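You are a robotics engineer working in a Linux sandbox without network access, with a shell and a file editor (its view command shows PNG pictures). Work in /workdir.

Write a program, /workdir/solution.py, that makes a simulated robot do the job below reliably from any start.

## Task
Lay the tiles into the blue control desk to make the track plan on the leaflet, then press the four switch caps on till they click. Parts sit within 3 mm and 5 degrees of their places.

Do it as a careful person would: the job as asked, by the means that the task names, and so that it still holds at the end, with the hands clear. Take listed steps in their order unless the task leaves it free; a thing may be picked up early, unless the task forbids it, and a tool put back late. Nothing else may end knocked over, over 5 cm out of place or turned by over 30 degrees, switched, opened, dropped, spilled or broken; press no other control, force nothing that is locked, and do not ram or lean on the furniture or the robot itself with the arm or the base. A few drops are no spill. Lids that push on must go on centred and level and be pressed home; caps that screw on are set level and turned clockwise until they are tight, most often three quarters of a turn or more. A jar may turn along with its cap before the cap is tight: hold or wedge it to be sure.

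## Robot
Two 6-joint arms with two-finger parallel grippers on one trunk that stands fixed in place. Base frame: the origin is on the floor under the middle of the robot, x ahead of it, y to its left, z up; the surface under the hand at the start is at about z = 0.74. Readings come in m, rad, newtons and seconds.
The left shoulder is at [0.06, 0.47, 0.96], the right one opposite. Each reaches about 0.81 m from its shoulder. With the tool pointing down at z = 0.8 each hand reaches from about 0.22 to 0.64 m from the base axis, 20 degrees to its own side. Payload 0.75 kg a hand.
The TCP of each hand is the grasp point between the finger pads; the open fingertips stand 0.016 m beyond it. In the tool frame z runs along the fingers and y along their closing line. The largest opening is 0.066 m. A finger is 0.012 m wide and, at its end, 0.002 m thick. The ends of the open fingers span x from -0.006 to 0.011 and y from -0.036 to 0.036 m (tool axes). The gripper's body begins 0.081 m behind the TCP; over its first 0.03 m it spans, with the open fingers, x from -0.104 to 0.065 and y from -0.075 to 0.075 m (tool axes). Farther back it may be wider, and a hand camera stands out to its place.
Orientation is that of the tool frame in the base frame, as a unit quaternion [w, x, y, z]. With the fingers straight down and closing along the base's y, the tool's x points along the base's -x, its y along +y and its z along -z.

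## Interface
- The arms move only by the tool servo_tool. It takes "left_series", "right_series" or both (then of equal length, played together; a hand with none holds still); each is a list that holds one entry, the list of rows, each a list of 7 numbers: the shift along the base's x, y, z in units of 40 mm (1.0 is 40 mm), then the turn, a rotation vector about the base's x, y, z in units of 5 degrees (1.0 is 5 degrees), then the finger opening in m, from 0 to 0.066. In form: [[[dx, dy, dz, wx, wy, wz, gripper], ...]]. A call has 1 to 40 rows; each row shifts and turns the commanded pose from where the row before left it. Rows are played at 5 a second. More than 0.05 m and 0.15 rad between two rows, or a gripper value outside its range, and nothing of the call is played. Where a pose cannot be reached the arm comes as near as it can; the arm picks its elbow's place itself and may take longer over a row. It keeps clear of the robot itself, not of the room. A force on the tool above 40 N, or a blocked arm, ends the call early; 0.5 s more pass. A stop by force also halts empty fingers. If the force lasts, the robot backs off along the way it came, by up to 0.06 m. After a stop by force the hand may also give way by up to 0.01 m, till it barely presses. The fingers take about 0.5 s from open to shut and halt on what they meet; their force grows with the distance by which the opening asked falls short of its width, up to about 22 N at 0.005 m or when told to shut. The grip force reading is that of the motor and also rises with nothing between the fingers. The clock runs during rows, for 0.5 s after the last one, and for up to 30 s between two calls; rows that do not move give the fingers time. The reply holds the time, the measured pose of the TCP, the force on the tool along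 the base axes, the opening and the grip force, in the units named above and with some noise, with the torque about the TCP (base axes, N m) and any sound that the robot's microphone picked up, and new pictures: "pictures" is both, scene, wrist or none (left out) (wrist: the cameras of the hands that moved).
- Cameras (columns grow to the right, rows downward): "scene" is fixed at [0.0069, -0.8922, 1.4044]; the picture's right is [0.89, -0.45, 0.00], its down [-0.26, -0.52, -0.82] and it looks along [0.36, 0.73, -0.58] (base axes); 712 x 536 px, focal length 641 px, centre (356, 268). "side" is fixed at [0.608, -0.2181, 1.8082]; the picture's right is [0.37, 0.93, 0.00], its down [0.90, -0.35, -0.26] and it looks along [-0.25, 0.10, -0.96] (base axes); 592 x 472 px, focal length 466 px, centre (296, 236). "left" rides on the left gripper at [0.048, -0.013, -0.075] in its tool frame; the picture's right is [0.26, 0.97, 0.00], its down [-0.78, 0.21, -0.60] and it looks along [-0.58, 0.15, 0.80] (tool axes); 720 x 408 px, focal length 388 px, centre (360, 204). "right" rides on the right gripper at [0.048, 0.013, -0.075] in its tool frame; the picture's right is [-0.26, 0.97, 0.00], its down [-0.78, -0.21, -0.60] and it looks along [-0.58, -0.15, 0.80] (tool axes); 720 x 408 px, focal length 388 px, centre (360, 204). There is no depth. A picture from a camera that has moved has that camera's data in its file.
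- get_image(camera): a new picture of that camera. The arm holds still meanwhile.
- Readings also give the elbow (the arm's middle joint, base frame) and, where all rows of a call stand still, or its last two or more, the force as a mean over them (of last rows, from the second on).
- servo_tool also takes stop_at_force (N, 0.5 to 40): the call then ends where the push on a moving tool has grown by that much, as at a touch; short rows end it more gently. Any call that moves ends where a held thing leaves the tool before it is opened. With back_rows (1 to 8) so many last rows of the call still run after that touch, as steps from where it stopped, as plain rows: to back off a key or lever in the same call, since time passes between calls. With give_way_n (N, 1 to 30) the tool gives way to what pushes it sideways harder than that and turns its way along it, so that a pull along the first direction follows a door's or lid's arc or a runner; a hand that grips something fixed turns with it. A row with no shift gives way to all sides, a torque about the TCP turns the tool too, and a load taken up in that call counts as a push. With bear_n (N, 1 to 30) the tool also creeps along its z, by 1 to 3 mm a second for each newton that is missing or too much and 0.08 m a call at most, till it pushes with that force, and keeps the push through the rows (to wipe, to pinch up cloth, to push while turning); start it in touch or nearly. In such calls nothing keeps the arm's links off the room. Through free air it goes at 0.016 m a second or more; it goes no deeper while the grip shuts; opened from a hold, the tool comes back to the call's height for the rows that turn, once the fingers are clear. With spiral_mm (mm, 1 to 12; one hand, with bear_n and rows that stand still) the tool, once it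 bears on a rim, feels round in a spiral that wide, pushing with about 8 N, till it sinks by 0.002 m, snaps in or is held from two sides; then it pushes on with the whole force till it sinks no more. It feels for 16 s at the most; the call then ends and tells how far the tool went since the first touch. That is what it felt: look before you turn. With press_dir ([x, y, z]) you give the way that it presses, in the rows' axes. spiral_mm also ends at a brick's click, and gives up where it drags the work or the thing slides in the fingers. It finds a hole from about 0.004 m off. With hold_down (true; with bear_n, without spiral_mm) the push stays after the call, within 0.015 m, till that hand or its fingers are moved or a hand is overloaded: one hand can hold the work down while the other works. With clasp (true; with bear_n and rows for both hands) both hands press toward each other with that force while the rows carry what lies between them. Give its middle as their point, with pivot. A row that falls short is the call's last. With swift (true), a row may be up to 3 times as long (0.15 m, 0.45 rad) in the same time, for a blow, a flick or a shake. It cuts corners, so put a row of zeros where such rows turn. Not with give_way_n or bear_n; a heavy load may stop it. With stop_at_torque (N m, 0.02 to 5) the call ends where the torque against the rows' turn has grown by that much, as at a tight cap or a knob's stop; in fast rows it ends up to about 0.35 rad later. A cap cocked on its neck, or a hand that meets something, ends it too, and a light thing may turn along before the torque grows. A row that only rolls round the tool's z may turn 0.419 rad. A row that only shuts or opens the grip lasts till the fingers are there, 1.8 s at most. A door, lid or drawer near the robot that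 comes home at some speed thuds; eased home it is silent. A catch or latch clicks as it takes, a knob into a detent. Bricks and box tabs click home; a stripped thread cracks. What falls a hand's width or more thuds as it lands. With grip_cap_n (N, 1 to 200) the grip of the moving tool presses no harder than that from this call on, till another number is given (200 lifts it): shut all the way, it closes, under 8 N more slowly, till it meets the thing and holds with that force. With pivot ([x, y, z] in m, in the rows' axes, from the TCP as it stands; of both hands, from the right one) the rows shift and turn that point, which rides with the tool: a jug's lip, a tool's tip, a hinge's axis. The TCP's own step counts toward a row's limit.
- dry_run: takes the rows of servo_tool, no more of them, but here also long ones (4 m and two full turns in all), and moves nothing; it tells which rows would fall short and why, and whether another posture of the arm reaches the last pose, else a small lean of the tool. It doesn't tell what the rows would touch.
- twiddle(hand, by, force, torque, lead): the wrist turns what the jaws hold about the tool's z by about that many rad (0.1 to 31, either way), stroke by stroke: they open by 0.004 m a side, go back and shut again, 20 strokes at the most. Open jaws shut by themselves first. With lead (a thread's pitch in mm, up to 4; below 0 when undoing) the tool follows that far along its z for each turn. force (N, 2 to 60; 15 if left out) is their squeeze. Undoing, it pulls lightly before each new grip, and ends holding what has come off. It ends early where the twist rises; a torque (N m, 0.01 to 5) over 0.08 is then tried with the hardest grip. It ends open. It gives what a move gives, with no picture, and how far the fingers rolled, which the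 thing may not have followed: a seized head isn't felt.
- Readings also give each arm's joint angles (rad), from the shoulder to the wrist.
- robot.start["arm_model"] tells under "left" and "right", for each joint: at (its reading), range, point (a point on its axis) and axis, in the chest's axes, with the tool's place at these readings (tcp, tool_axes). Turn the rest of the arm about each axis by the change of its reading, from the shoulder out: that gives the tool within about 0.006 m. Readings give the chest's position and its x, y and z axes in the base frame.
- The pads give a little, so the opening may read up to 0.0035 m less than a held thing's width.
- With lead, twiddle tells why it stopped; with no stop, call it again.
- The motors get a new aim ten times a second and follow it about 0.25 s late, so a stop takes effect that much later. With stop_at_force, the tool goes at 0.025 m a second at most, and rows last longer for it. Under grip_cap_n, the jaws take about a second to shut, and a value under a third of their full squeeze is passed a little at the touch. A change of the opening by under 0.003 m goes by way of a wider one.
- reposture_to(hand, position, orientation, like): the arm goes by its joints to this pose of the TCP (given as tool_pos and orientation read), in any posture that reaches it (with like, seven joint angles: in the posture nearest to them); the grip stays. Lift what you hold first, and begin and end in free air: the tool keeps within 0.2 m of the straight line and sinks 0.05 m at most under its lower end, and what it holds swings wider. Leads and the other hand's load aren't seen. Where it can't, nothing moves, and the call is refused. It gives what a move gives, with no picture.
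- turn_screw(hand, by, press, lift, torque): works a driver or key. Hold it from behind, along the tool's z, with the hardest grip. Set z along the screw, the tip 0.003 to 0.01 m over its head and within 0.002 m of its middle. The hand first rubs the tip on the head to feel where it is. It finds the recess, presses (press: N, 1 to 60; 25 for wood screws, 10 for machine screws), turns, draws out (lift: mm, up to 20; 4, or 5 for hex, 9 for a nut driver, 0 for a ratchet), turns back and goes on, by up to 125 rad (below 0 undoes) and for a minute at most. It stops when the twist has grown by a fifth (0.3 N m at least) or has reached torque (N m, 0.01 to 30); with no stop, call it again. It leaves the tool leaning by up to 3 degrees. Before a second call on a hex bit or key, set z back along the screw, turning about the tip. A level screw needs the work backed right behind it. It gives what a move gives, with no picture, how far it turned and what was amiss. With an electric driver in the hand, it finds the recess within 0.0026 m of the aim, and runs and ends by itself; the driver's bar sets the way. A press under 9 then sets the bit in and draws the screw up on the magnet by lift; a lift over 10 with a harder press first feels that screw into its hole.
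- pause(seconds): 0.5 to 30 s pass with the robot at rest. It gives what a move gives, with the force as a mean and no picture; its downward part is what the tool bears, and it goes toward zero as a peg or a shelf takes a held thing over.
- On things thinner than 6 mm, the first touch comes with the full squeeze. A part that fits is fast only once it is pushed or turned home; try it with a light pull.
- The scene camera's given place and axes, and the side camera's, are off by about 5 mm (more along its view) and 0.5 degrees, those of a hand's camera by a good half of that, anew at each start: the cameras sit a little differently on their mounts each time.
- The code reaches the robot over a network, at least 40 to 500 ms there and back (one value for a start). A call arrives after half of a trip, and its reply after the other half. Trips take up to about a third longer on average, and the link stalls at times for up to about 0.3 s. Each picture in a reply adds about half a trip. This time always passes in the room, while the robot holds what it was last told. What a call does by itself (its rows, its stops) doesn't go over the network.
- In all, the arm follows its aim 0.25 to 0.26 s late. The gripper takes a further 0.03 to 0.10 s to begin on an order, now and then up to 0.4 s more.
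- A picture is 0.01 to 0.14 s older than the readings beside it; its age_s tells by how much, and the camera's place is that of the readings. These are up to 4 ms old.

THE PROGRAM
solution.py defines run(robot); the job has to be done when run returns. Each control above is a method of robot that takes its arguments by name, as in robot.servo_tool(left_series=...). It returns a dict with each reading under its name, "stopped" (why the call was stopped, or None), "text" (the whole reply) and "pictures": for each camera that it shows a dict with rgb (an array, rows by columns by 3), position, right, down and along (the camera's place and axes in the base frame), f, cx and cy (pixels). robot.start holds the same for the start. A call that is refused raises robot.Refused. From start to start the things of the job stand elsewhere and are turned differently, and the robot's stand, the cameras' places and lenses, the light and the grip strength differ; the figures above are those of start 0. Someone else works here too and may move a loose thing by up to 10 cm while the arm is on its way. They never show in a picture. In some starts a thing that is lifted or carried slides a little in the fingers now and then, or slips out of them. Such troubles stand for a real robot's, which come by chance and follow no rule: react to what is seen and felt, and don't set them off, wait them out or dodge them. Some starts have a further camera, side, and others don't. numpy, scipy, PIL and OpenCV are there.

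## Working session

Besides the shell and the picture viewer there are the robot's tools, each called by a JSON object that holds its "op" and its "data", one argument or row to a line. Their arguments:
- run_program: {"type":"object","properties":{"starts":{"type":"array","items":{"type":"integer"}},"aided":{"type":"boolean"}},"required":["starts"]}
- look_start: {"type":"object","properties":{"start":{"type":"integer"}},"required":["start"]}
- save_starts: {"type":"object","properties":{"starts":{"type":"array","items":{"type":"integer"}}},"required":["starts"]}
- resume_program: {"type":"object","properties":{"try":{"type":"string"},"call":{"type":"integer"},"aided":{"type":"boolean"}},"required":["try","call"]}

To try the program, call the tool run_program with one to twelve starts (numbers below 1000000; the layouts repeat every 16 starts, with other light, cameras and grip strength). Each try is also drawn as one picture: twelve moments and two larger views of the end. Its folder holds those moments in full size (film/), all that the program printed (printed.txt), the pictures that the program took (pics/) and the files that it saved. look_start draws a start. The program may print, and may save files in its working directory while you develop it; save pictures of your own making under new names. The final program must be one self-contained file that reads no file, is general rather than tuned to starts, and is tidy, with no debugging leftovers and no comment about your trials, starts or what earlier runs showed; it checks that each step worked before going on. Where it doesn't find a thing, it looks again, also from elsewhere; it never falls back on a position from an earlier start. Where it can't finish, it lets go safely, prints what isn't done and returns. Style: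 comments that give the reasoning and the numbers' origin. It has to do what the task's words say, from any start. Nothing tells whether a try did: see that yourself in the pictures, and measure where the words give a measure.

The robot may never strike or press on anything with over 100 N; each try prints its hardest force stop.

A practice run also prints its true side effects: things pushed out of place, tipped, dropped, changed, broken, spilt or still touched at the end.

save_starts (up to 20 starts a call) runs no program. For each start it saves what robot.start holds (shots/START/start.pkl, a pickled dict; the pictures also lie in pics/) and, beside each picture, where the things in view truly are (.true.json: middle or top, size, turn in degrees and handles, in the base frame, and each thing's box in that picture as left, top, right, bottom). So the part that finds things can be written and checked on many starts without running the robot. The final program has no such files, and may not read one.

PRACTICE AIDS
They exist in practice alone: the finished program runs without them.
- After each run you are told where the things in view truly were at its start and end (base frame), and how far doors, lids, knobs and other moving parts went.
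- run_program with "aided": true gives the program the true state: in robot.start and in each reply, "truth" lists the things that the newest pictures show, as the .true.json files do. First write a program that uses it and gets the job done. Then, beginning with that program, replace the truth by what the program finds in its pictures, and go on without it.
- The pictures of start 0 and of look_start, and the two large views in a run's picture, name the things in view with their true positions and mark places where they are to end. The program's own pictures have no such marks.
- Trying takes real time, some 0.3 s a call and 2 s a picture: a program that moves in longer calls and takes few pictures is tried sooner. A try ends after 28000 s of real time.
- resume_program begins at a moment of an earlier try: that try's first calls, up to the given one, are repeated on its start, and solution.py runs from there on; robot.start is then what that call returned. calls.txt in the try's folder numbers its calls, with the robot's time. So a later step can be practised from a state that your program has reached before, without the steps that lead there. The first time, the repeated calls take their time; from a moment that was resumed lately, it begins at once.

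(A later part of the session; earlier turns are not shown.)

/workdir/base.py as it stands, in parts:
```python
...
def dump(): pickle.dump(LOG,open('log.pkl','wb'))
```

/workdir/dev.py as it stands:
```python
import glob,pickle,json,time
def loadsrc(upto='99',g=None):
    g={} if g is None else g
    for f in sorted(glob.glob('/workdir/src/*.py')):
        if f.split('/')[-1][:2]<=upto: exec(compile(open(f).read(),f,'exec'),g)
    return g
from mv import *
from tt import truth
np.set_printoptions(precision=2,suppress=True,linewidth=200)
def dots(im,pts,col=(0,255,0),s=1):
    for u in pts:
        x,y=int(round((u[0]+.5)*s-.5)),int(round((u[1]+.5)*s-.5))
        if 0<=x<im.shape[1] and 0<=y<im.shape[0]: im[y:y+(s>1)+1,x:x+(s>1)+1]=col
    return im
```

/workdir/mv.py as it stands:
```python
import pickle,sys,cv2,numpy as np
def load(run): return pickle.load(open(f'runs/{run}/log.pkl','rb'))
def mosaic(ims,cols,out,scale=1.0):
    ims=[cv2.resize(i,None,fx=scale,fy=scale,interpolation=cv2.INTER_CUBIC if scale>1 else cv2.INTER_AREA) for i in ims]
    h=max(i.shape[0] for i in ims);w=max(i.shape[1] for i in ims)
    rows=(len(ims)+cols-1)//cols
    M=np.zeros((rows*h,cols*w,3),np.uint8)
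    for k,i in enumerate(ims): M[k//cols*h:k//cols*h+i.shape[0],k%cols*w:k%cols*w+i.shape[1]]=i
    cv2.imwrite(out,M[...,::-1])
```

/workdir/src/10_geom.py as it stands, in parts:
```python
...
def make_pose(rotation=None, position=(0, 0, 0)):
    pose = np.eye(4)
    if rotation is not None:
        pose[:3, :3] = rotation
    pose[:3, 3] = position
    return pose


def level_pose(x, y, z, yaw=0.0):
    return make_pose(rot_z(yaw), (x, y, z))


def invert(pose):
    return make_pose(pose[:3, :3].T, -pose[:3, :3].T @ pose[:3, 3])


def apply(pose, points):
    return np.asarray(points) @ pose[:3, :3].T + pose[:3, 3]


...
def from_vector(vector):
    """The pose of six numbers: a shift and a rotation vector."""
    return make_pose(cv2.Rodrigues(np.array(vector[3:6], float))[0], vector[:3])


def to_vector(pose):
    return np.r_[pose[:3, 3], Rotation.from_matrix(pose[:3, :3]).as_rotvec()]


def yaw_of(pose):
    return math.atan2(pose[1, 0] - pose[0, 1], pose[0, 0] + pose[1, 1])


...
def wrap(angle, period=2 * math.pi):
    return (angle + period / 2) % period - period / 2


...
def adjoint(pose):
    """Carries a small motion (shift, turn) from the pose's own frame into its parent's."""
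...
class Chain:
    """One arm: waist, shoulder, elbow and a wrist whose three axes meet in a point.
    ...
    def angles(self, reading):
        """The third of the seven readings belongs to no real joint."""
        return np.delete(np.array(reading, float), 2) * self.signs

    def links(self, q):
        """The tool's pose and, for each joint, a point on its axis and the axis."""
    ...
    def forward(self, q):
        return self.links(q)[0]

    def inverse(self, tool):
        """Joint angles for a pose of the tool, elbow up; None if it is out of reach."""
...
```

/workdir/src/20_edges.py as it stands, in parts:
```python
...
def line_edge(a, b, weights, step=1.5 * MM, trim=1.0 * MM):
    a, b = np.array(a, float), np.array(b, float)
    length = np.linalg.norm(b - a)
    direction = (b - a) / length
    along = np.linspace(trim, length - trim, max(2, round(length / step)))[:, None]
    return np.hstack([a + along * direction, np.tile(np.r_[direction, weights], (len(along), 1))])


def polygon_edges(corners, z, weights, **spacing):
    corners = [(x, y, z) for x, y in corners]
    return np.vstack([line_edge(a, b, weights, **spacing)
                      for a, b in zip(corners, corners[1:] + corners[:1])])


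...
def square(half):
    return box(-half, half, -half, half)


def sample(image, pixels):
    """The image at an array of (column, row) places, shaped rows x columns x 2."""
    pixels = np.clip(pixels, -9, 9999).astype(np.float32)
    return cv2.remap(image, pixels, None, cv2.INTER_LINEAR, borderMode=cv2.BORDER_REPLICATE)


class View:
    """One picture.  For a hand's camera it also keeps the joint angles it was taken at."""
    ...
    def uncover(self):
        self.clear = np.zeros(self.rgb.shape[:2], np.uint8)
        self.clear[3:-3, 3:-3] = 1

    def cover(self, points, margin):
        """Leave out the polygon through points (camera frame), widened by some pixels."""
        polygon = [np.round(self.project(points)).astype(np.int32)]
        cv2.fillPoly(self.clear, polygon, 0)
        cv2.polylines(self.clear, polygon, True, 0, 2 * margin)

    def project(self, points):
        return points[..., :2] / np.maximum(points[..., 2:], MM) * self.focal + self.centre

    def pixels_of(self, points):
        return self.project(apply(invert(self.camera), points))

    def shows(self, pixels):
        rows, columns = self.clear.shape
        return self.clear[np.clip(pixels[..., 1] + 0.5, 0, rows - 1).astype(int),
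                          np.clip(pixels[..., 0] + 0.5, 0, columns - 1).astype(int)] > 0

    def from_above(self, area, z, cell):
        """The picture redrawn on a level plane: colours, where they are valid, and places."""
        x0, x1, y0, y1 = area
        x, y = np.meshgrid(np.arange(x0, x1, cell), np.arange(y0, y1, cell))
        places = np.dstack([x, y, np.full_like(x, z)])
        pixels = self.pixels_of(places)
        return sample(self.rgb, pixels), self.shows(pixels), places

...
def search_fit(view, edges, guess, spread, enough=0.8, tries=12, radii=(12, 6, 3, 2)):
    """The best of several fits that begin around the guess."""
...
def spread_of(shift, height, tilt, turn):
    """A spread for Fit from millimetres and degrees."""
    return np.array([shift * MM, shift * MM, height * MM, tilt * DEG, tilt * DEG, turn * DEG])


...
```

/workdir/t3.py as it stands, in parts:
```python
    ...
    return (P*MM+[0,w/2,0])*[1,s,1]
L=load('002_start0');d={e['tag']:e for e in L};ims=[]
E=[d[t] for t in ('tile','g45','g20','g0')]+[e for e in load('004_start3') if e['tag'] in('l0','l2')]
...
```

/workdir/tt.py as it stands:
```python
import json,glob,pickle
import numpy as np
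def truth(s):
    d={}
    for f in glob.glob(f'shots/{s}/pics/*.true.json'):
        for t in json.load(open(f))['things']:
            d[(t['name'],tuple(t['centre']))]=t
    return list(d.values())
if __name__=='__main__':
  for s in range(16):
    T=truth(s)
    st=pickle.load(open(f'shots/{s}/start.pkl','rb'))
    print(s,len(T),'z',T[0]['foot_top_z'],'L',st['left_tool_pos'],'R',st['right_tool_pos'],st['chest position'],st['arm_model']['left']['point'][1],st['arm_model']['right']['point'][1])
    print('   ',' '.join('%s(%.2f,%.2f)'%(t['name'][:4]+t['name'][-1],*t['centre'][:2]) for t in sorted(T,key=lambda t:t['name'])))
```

View /workdir/v/a.png

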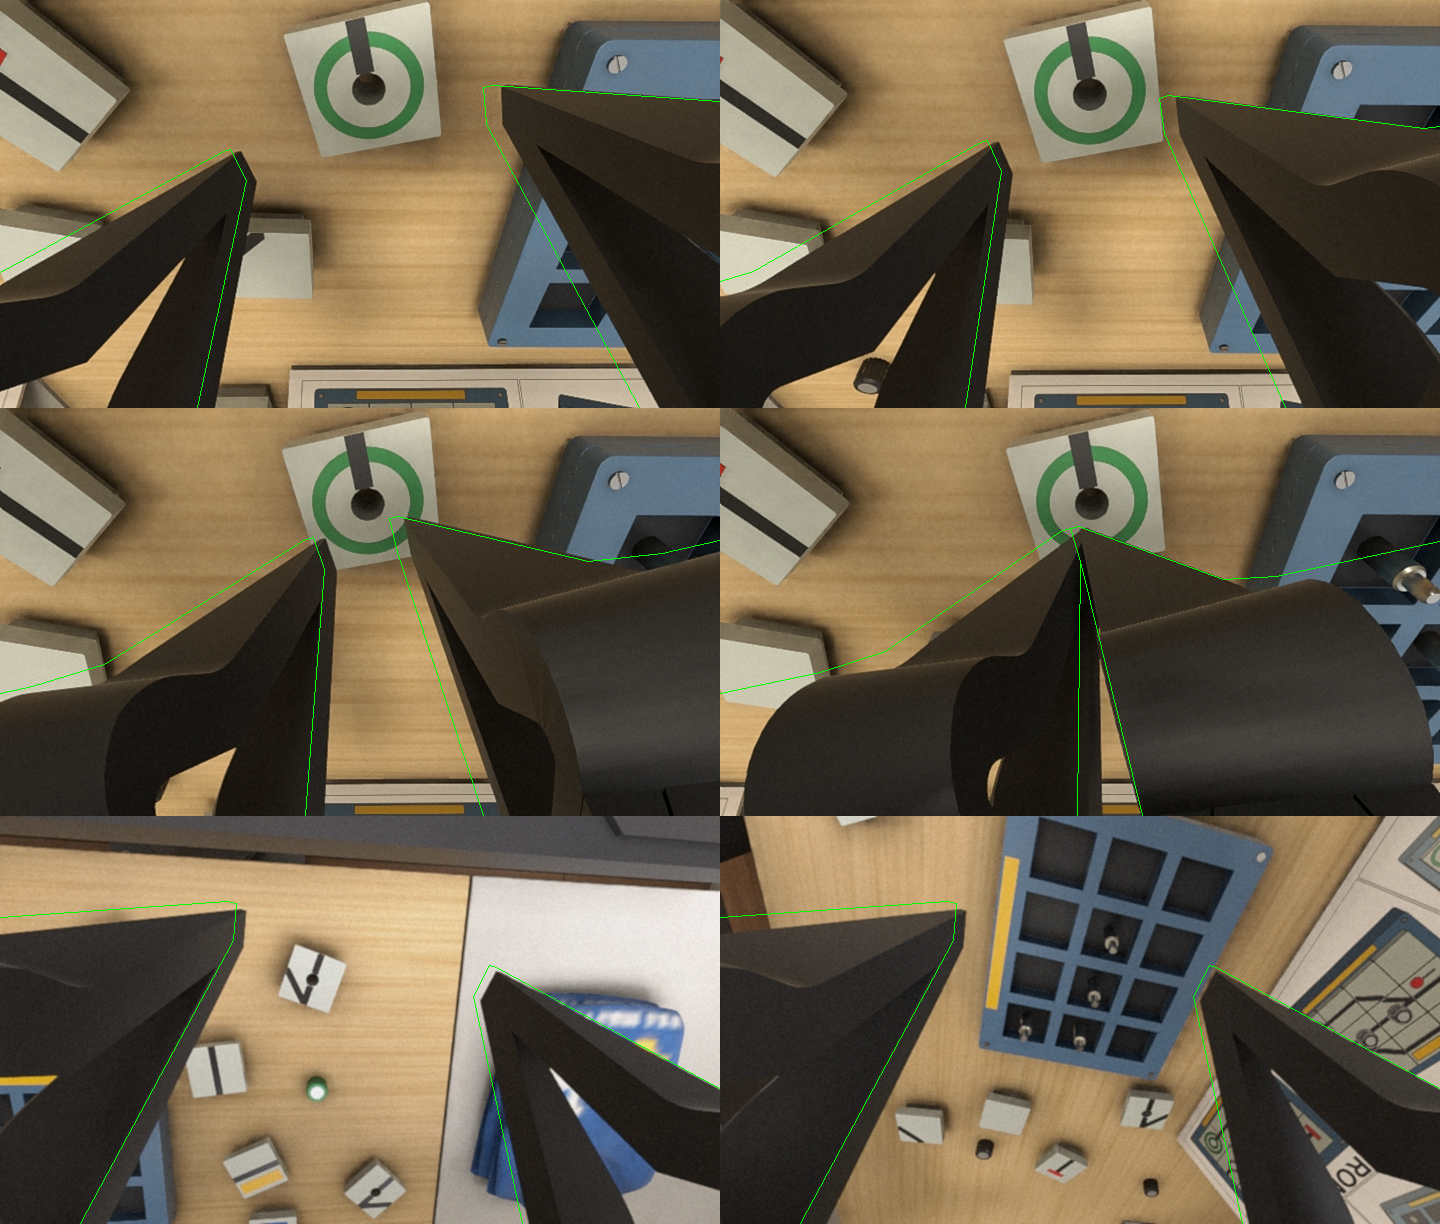

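```bash
cd /workdir && cat > src/30_models.py <<'E'


# ---------------------------------------------------------------- what things look like

def cell_pose(row, column):
    """A pocket's mouth in the desk's frame; row 0 is the back row."""
    return level_pose((column - 1.5) * PITCH, (1 - row) * PITCH, 0)


CELLS = list(itertools.product(range(3), range(4)))
STRIP = box(-60, 60, -81, -72) * MM         # the yellow strip along the desk's front
DESK_EDGES = np.vstack(
    [polygon_edges(square(1) * DESK_HALF, 0, (-0.7, 0, 0.8), step=2.5 * MM, trim=5 * MM),
     polygon_edges(STRIP, 0.3 * MM, (0.7, 0.3, -0.3), step=2.5 * MM)]
    + [polygon_edges(square(POCKET_HALF) + cell_pose(*cell)[:2, 3], 0, (0.2, -0.3, -1), step=2.5 * MM)
       for cell in CELLS])

# One finger in the tool's frame, in mm from its pad, traced in the hand camera's picture:
# down the far edge, over the tip, up the near edge and round the knuckle.
FINGER = np.array([(-32.5, 9, -74), (-11.55, 3, -14), (-1.05, 0, 16), (8.8, 0, 16), (8.8, 2.1, 16),
                   (13.8, 12.85, -9), (19, 23.6, -34), (23, 27, -41), (23, 70, -41), (-32, 70, -74)]) * MM


def finger_outline(side, opening):
    return (FINGER + (0, opening / 2, 0)) * (1, side, 1)


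def finger_edges(opening):
    edges = []
    for side in (1, -1):
        points = finger_outline(side, opening)
        edges += [line_edge(points[i], points[i + 1], np.full(3, side / 3), step=1.2 * MM) for i in (1, 2, 4)]
    return np.vstack(edges)


def find_desk(view, area, yaws):
    """The place in the area where the picture best matches a blue plate with dark pockets."""
    cell = 4 * MM
    colours, valid, places = view.from_above(area, DESK_TOP, cell)
    red, green, blue = np.moveaxis(colours + 8, 2, 0)
    wood = valid & (red > 1.3 * blue)
    is_blue = np.float32(valid & (blue > 1.15 * red) & (green > 1.05 * red))
    is_dark = np.float32(valid & (red < 0.55 * np.median(red[wood] if wood.any() else red)))
    u, v = np.meshgrid(*[np.arange(-38, 39) * cell] * 2)
    best_score, best = -math.inf, None
    for yaw in yaws:
        x, y = u * math.cos(yaw) + v * math.sin(yaw), v * math.cos(yaw) - u * math.sin(yaw)
        outside = np.maximum(abs(x) - DESK_HALF[0], abs(y) - DESK_HALF[1])
        pockets = ((outside < -18 * MM) & (abs(wrap(x - PITCH / 2, PITCH)) < POCKET_HALF)
                   & (abs(wrap(y, PITCH)) < POCKET_HALF))
        strip = (abs(x) < STRIP[1, 0]) & (y > STRIP[0, 1]) & (y < STRIP[2, 1])
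        plate = (outside < 0) & ~pockets & ~strip
        around = (outside > 8 * MM) & (outside < 25 * MM)
        pockets, strip, plate, around = (np.float32(m / m.sum()) for m in (pockets, strip, plate, around))
        score = (cv2.filter2D(is_blue, -1, plate - 0.5 * (around + pockets) - 0.3 * strip)
                 + cv2.filter2D(is_dark, -1, 0.3 * (pockets - around - strip)))
        if score.max() > best_score:
            best_score, best = score.max(), level_pose(*places.reshape(-1, 3)[score.argmax()], yaw)
    return best
E
cat > src/40_calib.py <<'E'


# ---------------------------------------------------------------- calibration

class Calibration:
    """The joint offsets and camera mounts of both arms and the desk's pose, by least squares.

    The unknowns are, for each hand, six offsets and six numbers for its camera's mount,
    and then the desk's x, y, z and yaw.
    """

    # Spreads after the task's figures: 2 to 6 degrees at the hand, some mm at its camera.
    ARM_SPREAD = np.r_[np.full(6, 0.035), 3 * MM, 3 * MM, 5 * MM, np.full(3, 0.35 * DEG)]
    DESK_SPREAD = np.array([10 * MM, 10 * MM, 1 * MM, 1 * DEG])
    WOBBLE = spread_of(0.3, 0.3, 0.12, 0.12)    # what this model leaves unexplained of a camera's pose

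    def __init__(self, start, chains):
        self.chains = chains
        self.values = np.zeros(28)
        self.expected = np.zeros(28)
        self.sightings = []
        self.given_mounts = {
            hand: invert(chain.forward(chain.angles(start["arm_model"][hand]["at"])))
            @ View(start["pictures"][hand]).camera for hand, chain in chains.items()}

    @staticmethod
    def slots(hand):
        first = 12 * HANDS.index(hand)
        return slice(first, first + 6), slice(first + 6, first + 12)

    def offsets(self, hand):
        return self.values[self.slots(hand)[0]]

    def mount(self, hand):
        return self.given_mounts[hand] @ from_vector(self.values[self.slots(hand)[1]])

    def tool(self, hand, q):
        """Where the tool truly is when the joints read q."""
        return self.chains[hand].forward(q + self.offsets(hand))

    @property
    def desk(self):
        return level_pose(*self.values[24:])

    def expect_desk(self, pose):
        self.values[24:] = self.expected[24:] = pose[0, 3], pose[1, 3], DESK_TOP, yaw_of(pose)

    def add(self, view, fit, of_desk):
        """Take in a fit of the desk, or else of the fingers."""
        carry = adjoint(invert(fit.pose)) * self.WOBBLE
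        info = fit.info @ np.linalg.inv(np.eye(6) + carry @ carry.T @ fit.info)
        self.sightings.append((view.hand, view.q if of_desk else None, invert(fit.pose), info))
        for _ in range(8):
            if self.improve() < 0.5 * MM:
                break

    def improve(self):
        prior = 1 / np.r_[self.ARM_SPREAD, self.ARM_SPREAD, self.DESK_SPREAD] ** 2
        normal, gradient = np.diag(prior), prior * (self.values - self.expected)
        desk, mounts = self.desk, {hand: self.mount(hand) for hand in HANDS}
        for hand, q, seen, info in self.sightings:
            offset_slots, mount_slots = self.slots(hand)
            jacobian = np.zeros((6, 28))
            camera = mounts[hand]               # in the frame of what was seen
            if q is not None:
                tool, points, axes = self.chains[hand].links(q + self.offsets(hand))
                camera = invert(desk) @ tool @ camera
                jacobian[:, offset_slots] = -adjoint(invert(desk)) @ np.c_[np.cross(points, axes), axes].T
                jacobian[:3, 24:27], jacobian[5, 27] = desk[:3, :3].T, 1
            jacobian[:, mount_slots] = -adjoint(camera)
            miss = to_vector(seen @ invert(camera))
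            weighted = jacobian.T @ info / math.sqrt(1 + miss @ info @ miss / 25)
            normal += weighted @ jacobian
            gradient += weighted @ miss
        change = np.linalg.solve(normal, gradient)
        self.values -= change
        return abs(change).max()
E
cat > t4.py <<'E'
from dev import *
loadsrc('40',globals())
def read_q(ch,r,h):
    w,x,y,z=r[h+'_orientation']
    q=ch.angles(r[h+'_joint angles'])
    q2=ch.inverse(make_pose(Rotation.from_quat([x,y,z,w]).as_matrix(),r[h+'_tool_pos']))
    return q,q2
def mkview(cal,h,r):
    q,q2=read_q(cal.chains[h],r,h)
    v=View(r['pictures'][h],h,q2 if abs(q-q2).max()<.01 else q,r[h+'_gripper_width']);settle(cal,v);return v
def settle(cal,v):
    v.camera=cal.tool(v.hand,v.q)@cal.mount(v.hand);v.uncover()
    for s in (1,-1): v.cover(apply(invert(cal.mount(v.hand)),finger_outline(s,v.opening)),4)
def calibrate(run,verbose=True):
    L=load(run);st=L[0]['r'] if 'arm_model' in L[0]['r'] else pickle.load(open('shots/0/start.pkl','rb'))
    cal=Calibration(st,{h:Chain(st,h) for h in HANDS})
    v=View(st['pictures']['scene']);D=find_desk(v,(0.1,0.8,-0.55,0.45),np.arange(-110,-70,4)*DEG)
    f=Fit(v,DESK_EDGES,invert(v.camera)@D,spread_of(10,1,.5,5),(3,2,2));cal.expect_desk(v.camera@f.pose)
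    P=[(h,e) for e in L for h in HANDS if h in e['r'].get('pictures',{})]
    for h,e in P:
        v=mkview(cal,h,e['r']);v.uncover()
        f=search_fit(v,finger_edges(v.opening),invert(cal.mount(h)),spread_of(3,3,.3,.3),radii=(20,10,4,2))
        if f.quality>.7: cal.add(v,f,False)
        if verbose>1: print(h[0],e['tag'],'finger %.2f'%f.quality,cal.values[cal.slots(h)[1]]*1000)
    for h,e in P:
        v=mkview(cal,h,e['r']);D=cal.desk
        vis=v.shows(v.pixels_of(apply(D,DESK_EDGES[:,:3]))).mean()
        if vis<.3: continue
        t=time.time();D2=find_desk(v,(D[0,3]-.2,D[0,3]+.2,D[1,3]-.2,D[1,3]+.2),yaw_of(D)+np.arange(-9,10,3)*DEG)
        f=search_fit(v,DESK_EDGES,invert(v.camera)@D2,spread_of(4,12,3,2),tries=20)
        E=to_vector(invert(D)@v.camera@f.pose)
        if f.quality>.7: cal.add(v,f,True)
        settle(cal,v);E2=to_vector(invert(cal.desk)@v.camera@f.pose)
        if verbose: print(h[0],e['tag'],'vis %.2f q %.2f'%(vis,f.quality),E[:3]*1000,E[3:]/DEG,'->',E2[:3]*1000,E2[3:]/DEG,'%.1fs'%(time.time()-t))
    if verbose: print(cal.values*1000)
    return cal,P
if __name__=='__main__':
    for s in (3,6,8,10,12,15):
        print('==',s);calibrate(f'004_start{s}',2 if s==3 else 1)
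E
python3 t4.py
```

```text
== 3
l start finger 0.90 [-2.37 -0.94 -0.63 -0.02  2.29  3.65]
r start finger 0.90 [-0.68 -0.33  0.44 -1.47 -4.06  1.48]
r r0 finger 0.98 [-0.53 -0.38  0.49 -1.91 -5.78  1.07]
l l0 finger 0.94 [-2.47 -0.89 -0.57  0.87  3.26  4.3 ]
r r1 finger 1.00 [-0.45 -0.42  0.53 -2.11 -6.65  0.89]
r r2 finger 0.65 [-0.45 -0.42  0.53 -2.11 -6.65  0.89]
r r3 finger 0.92 [-0.36 -0.42  0.54 -2.19 -7.59  1.  ]
r r4 finger 0.96 [-0.31 -0.43  0.55 -2.28 -8.11  0.82]
r r5 finger 0.82 [-0.31 -0.43  0.52 -2.39 -8.02  0.95]
l l1 finger 0.94 [-2.48 -0.82 -0.62  1.42  3.47  4.52]
l l2 finger 0.96 [-2.51 -0.81 -0.62  1.5   3.78  4.73]
l l3 finger 0.91 [-2.51 -0.81 -0.63  1.48  3.86  4.83]
r start vis 0.69 q 1.00 [40.23  4.58  0.57] [ 1.91 -0.26 -5.35] -> [0.01 0.05 0.01] [ 0.02  0.02 -0.01] 0.0s
r r2 vis 0.55 q 1.00 [0.08 5.46 0.59] [ 0.01 -0.39  0.17] -> [-0.19  0.32  0.49] [-0.06 -0.05 -0.02] 0.0s
r r3 vis 0.62 q 0.94 [ 4.31 -0.02 -1.23] [ 0.02 -0.4  -0.25] -> [ 1.25 -0.02 -0.19] [-0.   -0.2  -0.12] 0.0s
r r4 vis 0.92 q 0.94 [0.27 2.03 0.95] [ 0.23  0.2  -0.11] -> [0.19 0.82 0.37] [ 0.09  0.06 -0.05] 0.0s
l l2 vis 0.93 q 0.97 [ 5.2   4.55 -2.3 ] [-1.19  0.   -5.1 ] -> [ 0.02 -0.07  0.  ] [-0.02 -0.   -0.02] 0.0s
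l l3 vis 0.85 q 0.94 [-2.18 -1.11 -1.12] [-0.17  0.24  0.02] -> [-0.53 -0.51 -0.62] [-0.09  0.08  0.02] 0.0s
[  -15.62    -1.1     -4.66    15.41   -11.16   -79.98    -2.52    -0.8     -0.62     1.57     3.28     4.59   -14.73    -7.68     6.2     26.35    17.85   -88.84    -0.41    -0.27     0.59    -1.83
    -6.9      1.21   433.08    -7.07   766.61 -1579.45]
== 6
r start vis 0.93 q 0.98 [-1.85  4.89  2.95] [ 1.94 -1.22  1.87] -> [0.01 0.04 0.02] [ 0.01 -0.    0.  ] 0.0s
r r2 vis 0.68 q 0.97 [0.07 0.13 0.95] [ 0.09  0.06 -0.02] -> [0.02 0.43 0.44] [ 0.06 -0.02 -0.01] 0.0s
r r3 vis 0.50 q 0.54 [ -0.27 -45.95  -0.22] [ 0.1  -0.   -0.18] -> [ -0.27 -45.95  -0.22] [ 0.1  -0.   -0.18] 0.2s
r r4 vis 0.76 q 0.99 [0.6  1.34 1.18] [ 0.16  0.22 -0.09] -> [0.2 0.5 0.5] [ 0.06  0.07 -0.04] 0.0s
r r5 vis 0.38 q 1.00 [-0.06  0.06 -0.15] [-0.21  0.08 -0.37] -> [ 0.05 -0.02 -0.09] [-0.14  0.04 -0.28] 0.0s
l l2 vis 0.85 q 0.95 [-6.93  7.   -6.1 ] [ 1.79  2.22 -0.22] -> [-0.04  0.04 -0.02] [0.01 0.01 0.  ] 0.0s
l l3 vis 0.92 q 0.95 [-0.53  1.01 -0.97] [ 0.22  0.55 -0.08] -> [-0.54  0.36 -0.37] [ 0.08  0.2  -0.05] 0.0s
[   15.36   -24.14    27.48   -52.07   -15.21    10.81     2.34    -1.86     5.87     3.86     5.71     1.75   -13.09    -6.61     5.08    37.85     6.24    14.4     -1.84    -0.77     6.34    -3.37
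    -5.59    -0.56   483.25   -54.3    766.73 -1569.66]
== 8
r start vis 1.00 q 0.95 [-15.35 -11.93  -4.83] [-1.51  2.39 -1.34] -> [-0.04 -0.05 -0.04] [-0.01  0.01 -0.  ] 0.0s
r r2 vis 0.95 q 0.95 [-0.41 -1.21 -0.62] [-0.16 -0.23  0.  ] -> [ 0.1 -0.7 -0.3] [-0.09 -0.04  0.  ] 0.0s
r r3 vis 0.64 q 0.57 [ -0.77 -46.26   0.38] [-0.11  0.11  0.09] -> [ -0.77 -46.26   0.38] [-0.11  0.11  0.09] 0.2s
r r4 vis 0.72 q 1.00 [-0.3  -1.59 -0.43] [-0.13  0.14  0.12] -> [-0.34 -0.55 -0.22] [-0.06  0.08  0.09] 0.0s
r r5 vis 0.81 q 0.99 [-1.23 -0.9   0.36] [-0.06  0.1  -0.03] -> [-0.65 -0.45  0.18] [-0.05  0.05 -0.02] 0.0s
l l2 vis 0.91 q 0.94 [-9.71 12.68 -2.46] [2.71 1.34 1.31] -> [-0.03  0.07 -0.01] [0.02 0.01 0.01] 0.0s
l l3 vis 0.98 q 0.95 [-1.34 -0.89 -0.87] [-0.01  0.26  0.11] -> [-0.67 -0.2  -0.34] [-0.02  0.11  0.07] 0.0s
[   14.97    -5.45     7.     -50.09    11.99    30.72     0.75    -3.37     0.15     4.02     6.68     2.29    16.82     7.33    -5.73   -44.92    19.09   -20.25     0.16     4.11     4.21    -5.21
    -8.75     2.31   482.18  -155.49   766.29 -1566.68]
== 10
r start vis 0.88 q 0.95 [23.69 19.46  2.98] [ 2.38 -4.36 -0.85] -> [0.12 0.06 0.03] [ 0.01 -0.03 -0.  ] 0.0s
r r2 vis 0.93 q 1.00 [-0.19  0.79 -0.53] [ 0.01 -0.57  0.13] -> [ 0.17 -0.21 -0.08] [-0.04 -0.06  0.04] 0.0s
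r r3 vis 0.75 q 0.58 [ -1.68 -46.39  -0.12] [-0.19  0.19 -0.  ] -> [ -1.68 -46.39  -0.12] [-0.19  0.19 -0.  ] 0.2s
r r4 vis 0.93 q 0.99 [ 0.62 -0.85 -0.52] [ 0.06 -0.1   0.16] -> [ 0.17 -0.18 -0.32] [ 0.03 -0.04  0.08] 0.0s
r r5 vis 0.76 q 1.00 [-0.66 -0.45  0.16] [-0.24  0.09  0.08] -> [-0.39 -0.35  0.03] [-0.15  0.05  0.07] 0.0s
l l2 vis 0.96 q 0.97 [ 22.28 -16.06  16.64] [-0.92 -4.4  -0.61] -> [ 0.08 -0.04  0.06] [-0.   -0.02 -0.01] 0.0s
l l3 vis 0.87 q 0.98 [ 0.43 -0.46  0.49] [0.04 0.14 0.04] -> [-0.18 -0.03  0.36] [0.02 0.07 0.02] 0.0s
[   -2.03    -1.83    12.91    60.54    35.72   -33.01     1.71    -1.87     0.08    -1.8      5.28    -2.63    -9.13    -1.03    -0.8     80.71   -30.26   -40.5     -0.89    -0.78     1.85    -6.73
    -4.31     3.4    435.79   -94.66   765.9  -1552.17]
== 12
r start vis 0.73 q 1.00 [  4.91 -19.61   0.51] [-2.04  0.94 -1.62] -> [-0.01 -0.03 -0.01] [-0.    0.01 -0.  ] 0.0s
r r2 vis 0.51 q 1.00 [ 1.18  0.38 -0.98] [-0.14 -0.09  0.  ] -> [ 0.31 -0.27 -0.37] [-0.1  -0.03 -0.03] 0.0s
r r3 vis 0.58 q 0.95 [-1.43 -0.88  1.02] [-0.14  0.21  0.03] -> [-0.42 -0.54  0.56] [-0.11  0.1   0.02] 0.0s
r r4 vis 0.90 q 0.94 [ 0.   -0.99 -0.62] [0.18 0.19 0.08] -> [-0.1  -0.09 -0.65] [0.09 0.06 0.05] 0.0s
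l l2 vis 0.93 q 0.97 [0.85 9.45 0.26] [ 2.35 -0.45  3.18] -> [-0.    0.07 -0.  ] [ 0.02 -0.    0.01] 0.0s
l l3 vis 0.78 q 0.94 [-2.35 -1.23 -0.98] [-0.03  0.37  0.06] -> [-0.83 -0.45 -0.54] [-0.04  0.15  0.05] 0.0s
[   13.71    -4.55     1.65   -24.35    34.56    56.78     1.47    -1.33     1.37    -0.38     2.49    -0.77    22.85     0.28     6.85   -40.26   -13.46   -14.85    -1.04    -2.24     1.82     1.22
     2.52    -1.66   430.83    -3.45   765.85 -1560.33]
== 15
r start vis 0.55 q 1.00 [ 7.33 12.82 -0.8 ] [-0.74  0.19 -7.21] -> [0.03 0.01 0.  ] [-0.   -0.01 -0.01] 0.0s
r r2 vis 0.87 q 1.00 [ 0.71 -0.16  0.65] [ 0.13 -0.63  0.13] -> [ 0.12 -0.07  0.02] [ 0.01 -0.06  0.05] 0.0s
r r3 vis 0.80 q 0.94 [ 3.83 -1.02  0.03] [ 0.19 -0.29  0.01] -> [ 0.17 -0.36 -0.08] [ 0.07 -0.01 -0.02] 0.0s
r r4 vis 0.90 q 1.00 [ 0.2   1.04 -0.15] [0.13 0.06 0.01] -> [ 0.19  0.38 -0.16] [0.07 0.   0.03] 0.0s
r r5 vis 0.74 q 1.00 [-0.71 -0.34  0.15] [-0.07 -0.05  0.06] -> [-0.42 -0.21  0.06] [-0.05 -0.03  0.05] 0.0s
l l2 vis 0.98 q 0.95 [-4.43  2.9  -1.15] [-0.26  0.32  1.28] -> [-0.01  0.01 -0.01] [-0.  0.  0.] 0.0s
l l3 vis 0.97 q 0.95 [-1.87 -1.31 -0.02] [-0.06  0.31  0.04] -> [-0.6  -0.35  0.03] [-0.02  0.14  0.04] 0.0s
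[   -0.51     2.06    -2.32     0.01    -9.03    22.85    -2.13     0.83     0.6      3.46    -1.07    -0.57     5.98     6.44   -10.     -13.67    -2.69  -121.97     0.45    -0.74     1.12     2.45
     1.75     0.93   436.96  -104.89   765.98 -1568.82]
```

```bash
cd /workdir && sed -i 's/ARM_SPREAD = np.r_\[np.full(6, 0.035), /ARM_SPREAD = np.r_[0.02, 0.02, 0.02, 0.05, 0.03, 0.06, /' src/40_calib.py && cat > t5.py <<'E'
from t4 import *
OUT=polygon_edges(square(TILE_HALF),0,(0,.4,.6))
acc={};caps=[]
for run in ['002_start0']+[f'004_start{s}' for s in (3,6,8,10,12,15)]:
    cal,P=calibrate(run,0);errs=[]
    T=truth(int(run.split('start')[1]))
    for h,e in P:
        v=mkview(cal,h,e['r'])
        for t in T:
            if 'tile' not in t['name']: continue
            W=level_pose(*t['centre'][:2],.762,t['yaw']*DEG)
            if v.shows(v.pixels_of(apply(W,OUT[:,:3]))).mean()<1: continue
            f=Fit(v,OUT,invert(v.camera)@W,spread_of(3,1,.3,3),(6,3,2,2))
            E=to_vector(invert(W)@v.camera@f.pose);errs.append(np.r_[(v.camera@f.pose-W)[:3,3]*1000,E[3:]/DEG,f.quality,h=='left'])
            if f.quality<.9: continue
            x,y=np.meshgrid(np.arange(-25,25,.125)+.0625,np.arange(25,-25,-.125)-.0625)
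            im=sample(e['r']['pictures'][h]['rgb'].astype(np.float32),v.project(apply(f.pose,np.dstack([x,y,x*0])*MM)))
            w=(0.1/f.pose[2,3])**3*(f.pose[:3,2]@f.pose[:3,3]/np.linalg.norm(f.pose[:3,3]))**4
            a=acc.setdefault(t['name'],[0,0]);a[0]=a[0]+im*w;a[1]+=w
    errs=np.array(errs)
    for l in (0,1): print(run,l,(errs[:,7]==l).sum(),errs[errs[:,7]==l].mean(0)[:7],errs[errs[:,7]==l].std(0)[:7])
ims=[]
for k,(a,w) in sorted(acc.items()):
    im=(a/w).astype(np.uint8).copy()
    for i in range(0,400,40):
        for j in range(0,400,40): im[i-1:i+1,j-1:j+1]=(255,0,255)
    cv2.putText(im,k,(5,14),0,.5,(0,0,255),1);ims.append(im)
pickle.dump(acc,open('v/prints.pkl','wb'))
mosaic(ims,4,'v/a.png')
E
python3 t5.py
```

```text
002_start0 0 3 [ 2.08  1.84 -0.29  0.09  0.    0.4   0.95] [0.98 0.55 0.19 0.13 0.06 0.09 0.02]
002_start0 1 0 [nan nan nan nan nan nan nan] [nan nan nan nan nan nan nan]
004_start3 0 11 [-3.23 -1.16  0.38  0.03  0.02 -0.37  0.97] [1.2  0.7  0.23 0.09 0.07 0.31 0.04]
004_start3 1 15 [-1.2  -2.87  1.07  0.02  0.07 -0.43  0.91] [1.95 1.54 0.48 0.12 0.18 0.45 0.04]
004_start6 0 12 [-1.4   0.69  0.36  0.01 -0.01  0.16  0.94] [0.8  0.73 0.18 0.06 0.06 0.2  0.03]
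004_start6 1 17 [-1.55 -0.94  0.86 -0.05 -0.07  0.08  0.91] [0.94 1.44 0.82 0.16 0.14 0.18 0.08]
004_start8 0 17 [-2.24 -1.61 -0.05  0.02  0.04  0.22  0.92] [1.39 0.73 0.4  0.07 0.06 0.27 0.04]
004_start8 1 13 [-3.15 -0.94  0.19 -0.06 -0.    0.    0.92] [1.02 0.73 0.33 0.1  0.06 0.23 0.04]
004_start10 0 14 [-0.47  2.02  0.26 -0.   -0.    1.01  0.58] [2.78 3.3  0.45 0.07 0.06 0.29 0.24]
004_start10 1 10 [-0.45  2.75 -0.42 -0.02 -0.    1.2   0.5 ] [4.31 3.64 0.45 0.08 0.07 0.96 0.29]
004_start12 0 9 [-1.33  1.48  0.17 -0.08  0.02  0.85  0.95] [1.04 2.01 0.41 0.15 0.07 0.2  0.04]
004_start12 1 11 [-4.13  0.63  0.57  0.02  0.02  0.52  0.87] [2.71 1.42 0.28 0.07 0.11 0.49 0.15]
004_start15 0 7 [ 2.46 -0.23  0.21 -0.05 -0.05  0.16  0.94] [0.48 0.7  0.33 0.07 0.11 0.25 0.04]
004_start15 1 11 [ 1.6   0.77  0.76 -0.03  0.    0.29  0.91] [1.2  0.9  0.25 0.14 0.16 0.35 0.05]/workdir/t5.py:21: RuntimeWarning: Mean of empty slice.
  for l in (0,1): print(run,l,(errs[:,7]==l).sum(),errs[errs[:,7]==l].mean(0)[:7],errs[errs[:,7]==l].std(0)[:7])
numpy/_core/_methods.py:136: RuntimeWarning: invalid value encountered in divide
  ret = um.true_divide(
numpy/_core/_methods.py:222: RuntimeWarning: Degrees of freedom <= 0 for slice
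  ret = _var(a, axis=axis, dtype=dtype, out=out, ddof=ddof,
numpy/_core/_methods.py:180: RuntimeWarning: invalid value encountered in divide
  arrmean = um.true_divide(arrmean, div, out=arrmean,
numpy/_core/_methods.py:211: RuntimeWarning: invalid value encountered in divide
  ret = um.true_divide(
```

View /workdir/v/a.png

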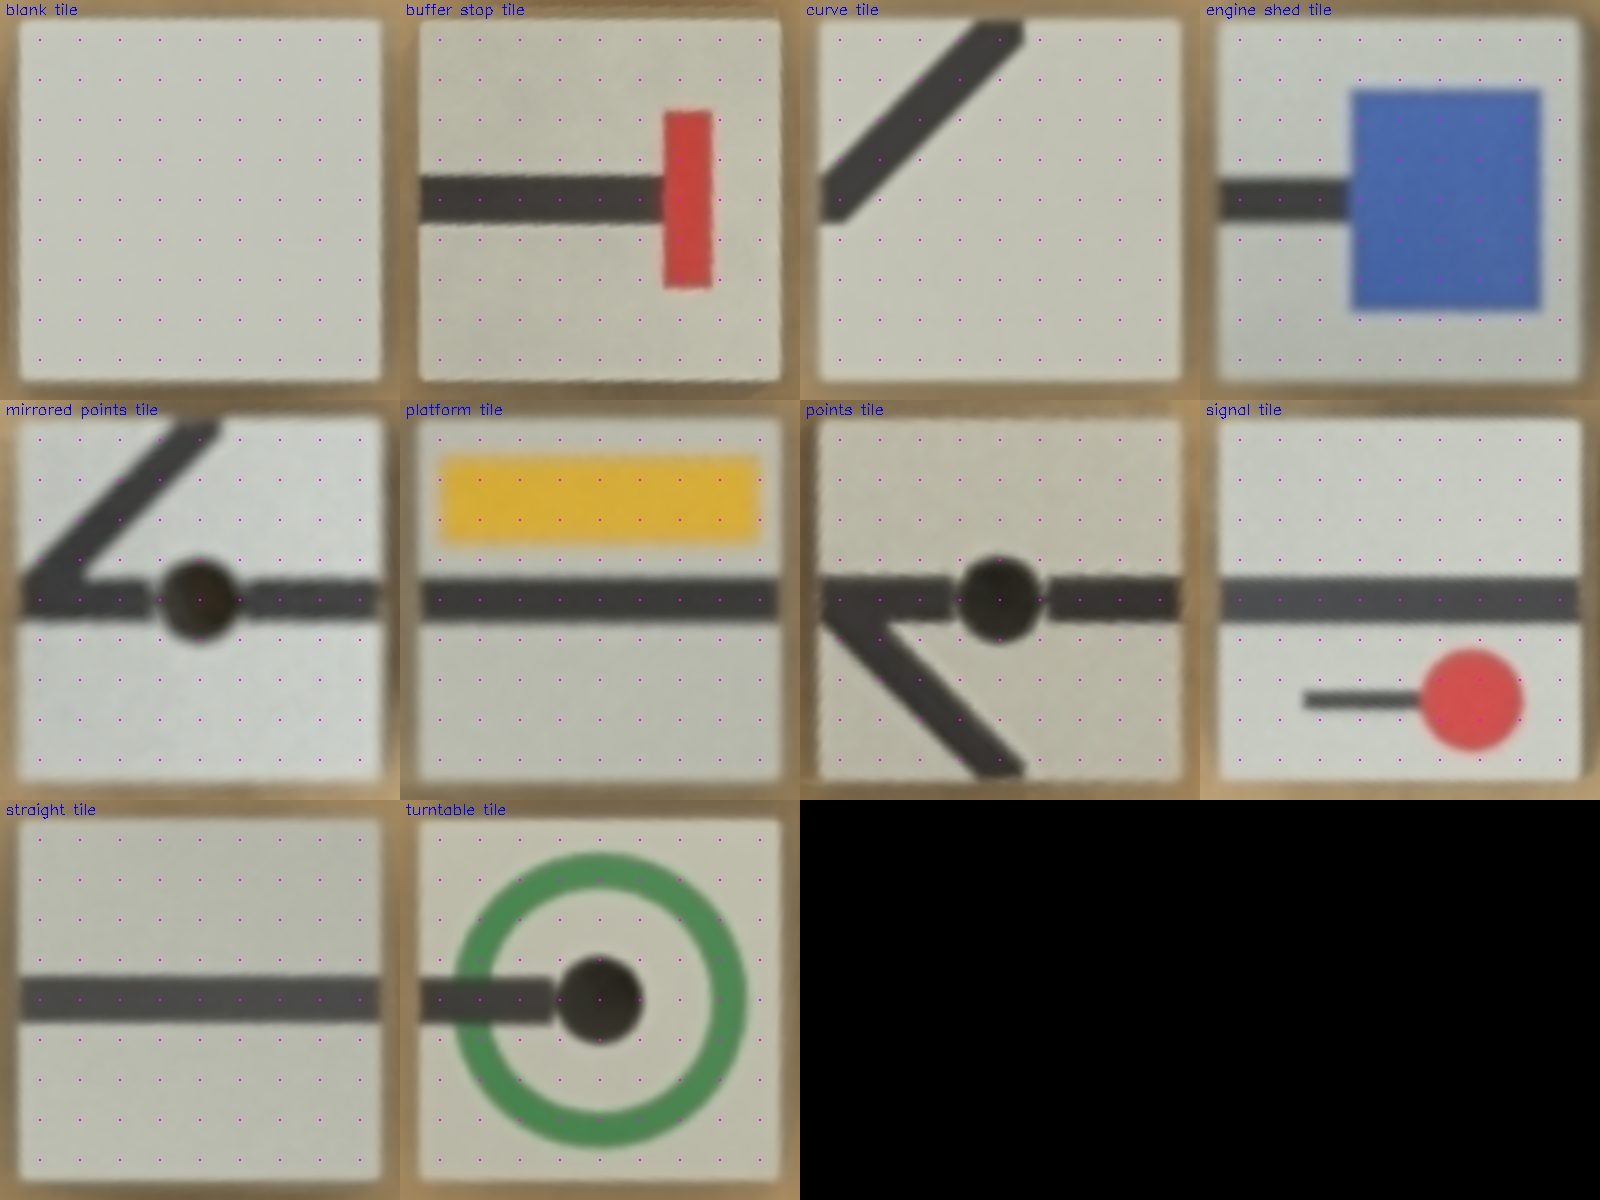

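```bash
cd /workdir
python3 -c "
from dev import *
L=load('002_start0');d={e['tag']:e for e in L}
st=pickle.load(open('shots/0/start.pkl','rb'))
mosaic([d['low']['r']['pictures']['scene']['rgb'],st['pictures']['side']['rgb']],2,'v/a.png',1.4)
print(d['low']['r']['text'])
"
```

```text
time_s: 32.3
left_tool_pos: [0.3008, 0.2981, 1.0528]
left_orientation: [-0.002, -0.002, 1.0, -0.003]
left_wrist_force: [3.0, -2.1, -0.6]
left_wrist_torque: [0.02, 0.01, 0.02]
left_gripper_width: 0.066
left_grip_force: 0.1
left_joint angles: [0.616, -0.209, 0.0, 1.826, 0.007, 1.525, 0.62]
left_elbow: [0.0571, 0.472, 1.2661]
right_tool_pos: [0.3794, -0.4007, 0.8243]
right_orientation: [0.136, 0.596, 0.773, -0.171]
right_wrist_force: [2.3, 0.5, 3.7]
right_wrist_torque: [-0.1, 0.12, -0.11]
right_gripper_width: 0.066
right_grip_force: 0.1
right_joint angles: [0.45, 0.319, 0.0, 2.08, -0.476, 0.993, 2.077]
right_elbow: [0.1959, -0.404, 1.2261]
right joints allow a turn about the tool's z of: [0.873, -5.061]
chest position: [0.0001, -0.0, 0.9601]
chest axes: [[1.0, 0.0, 0.0], [0.0, 1.0, 0.0], [0.0, 0.0, 1.0]]
```

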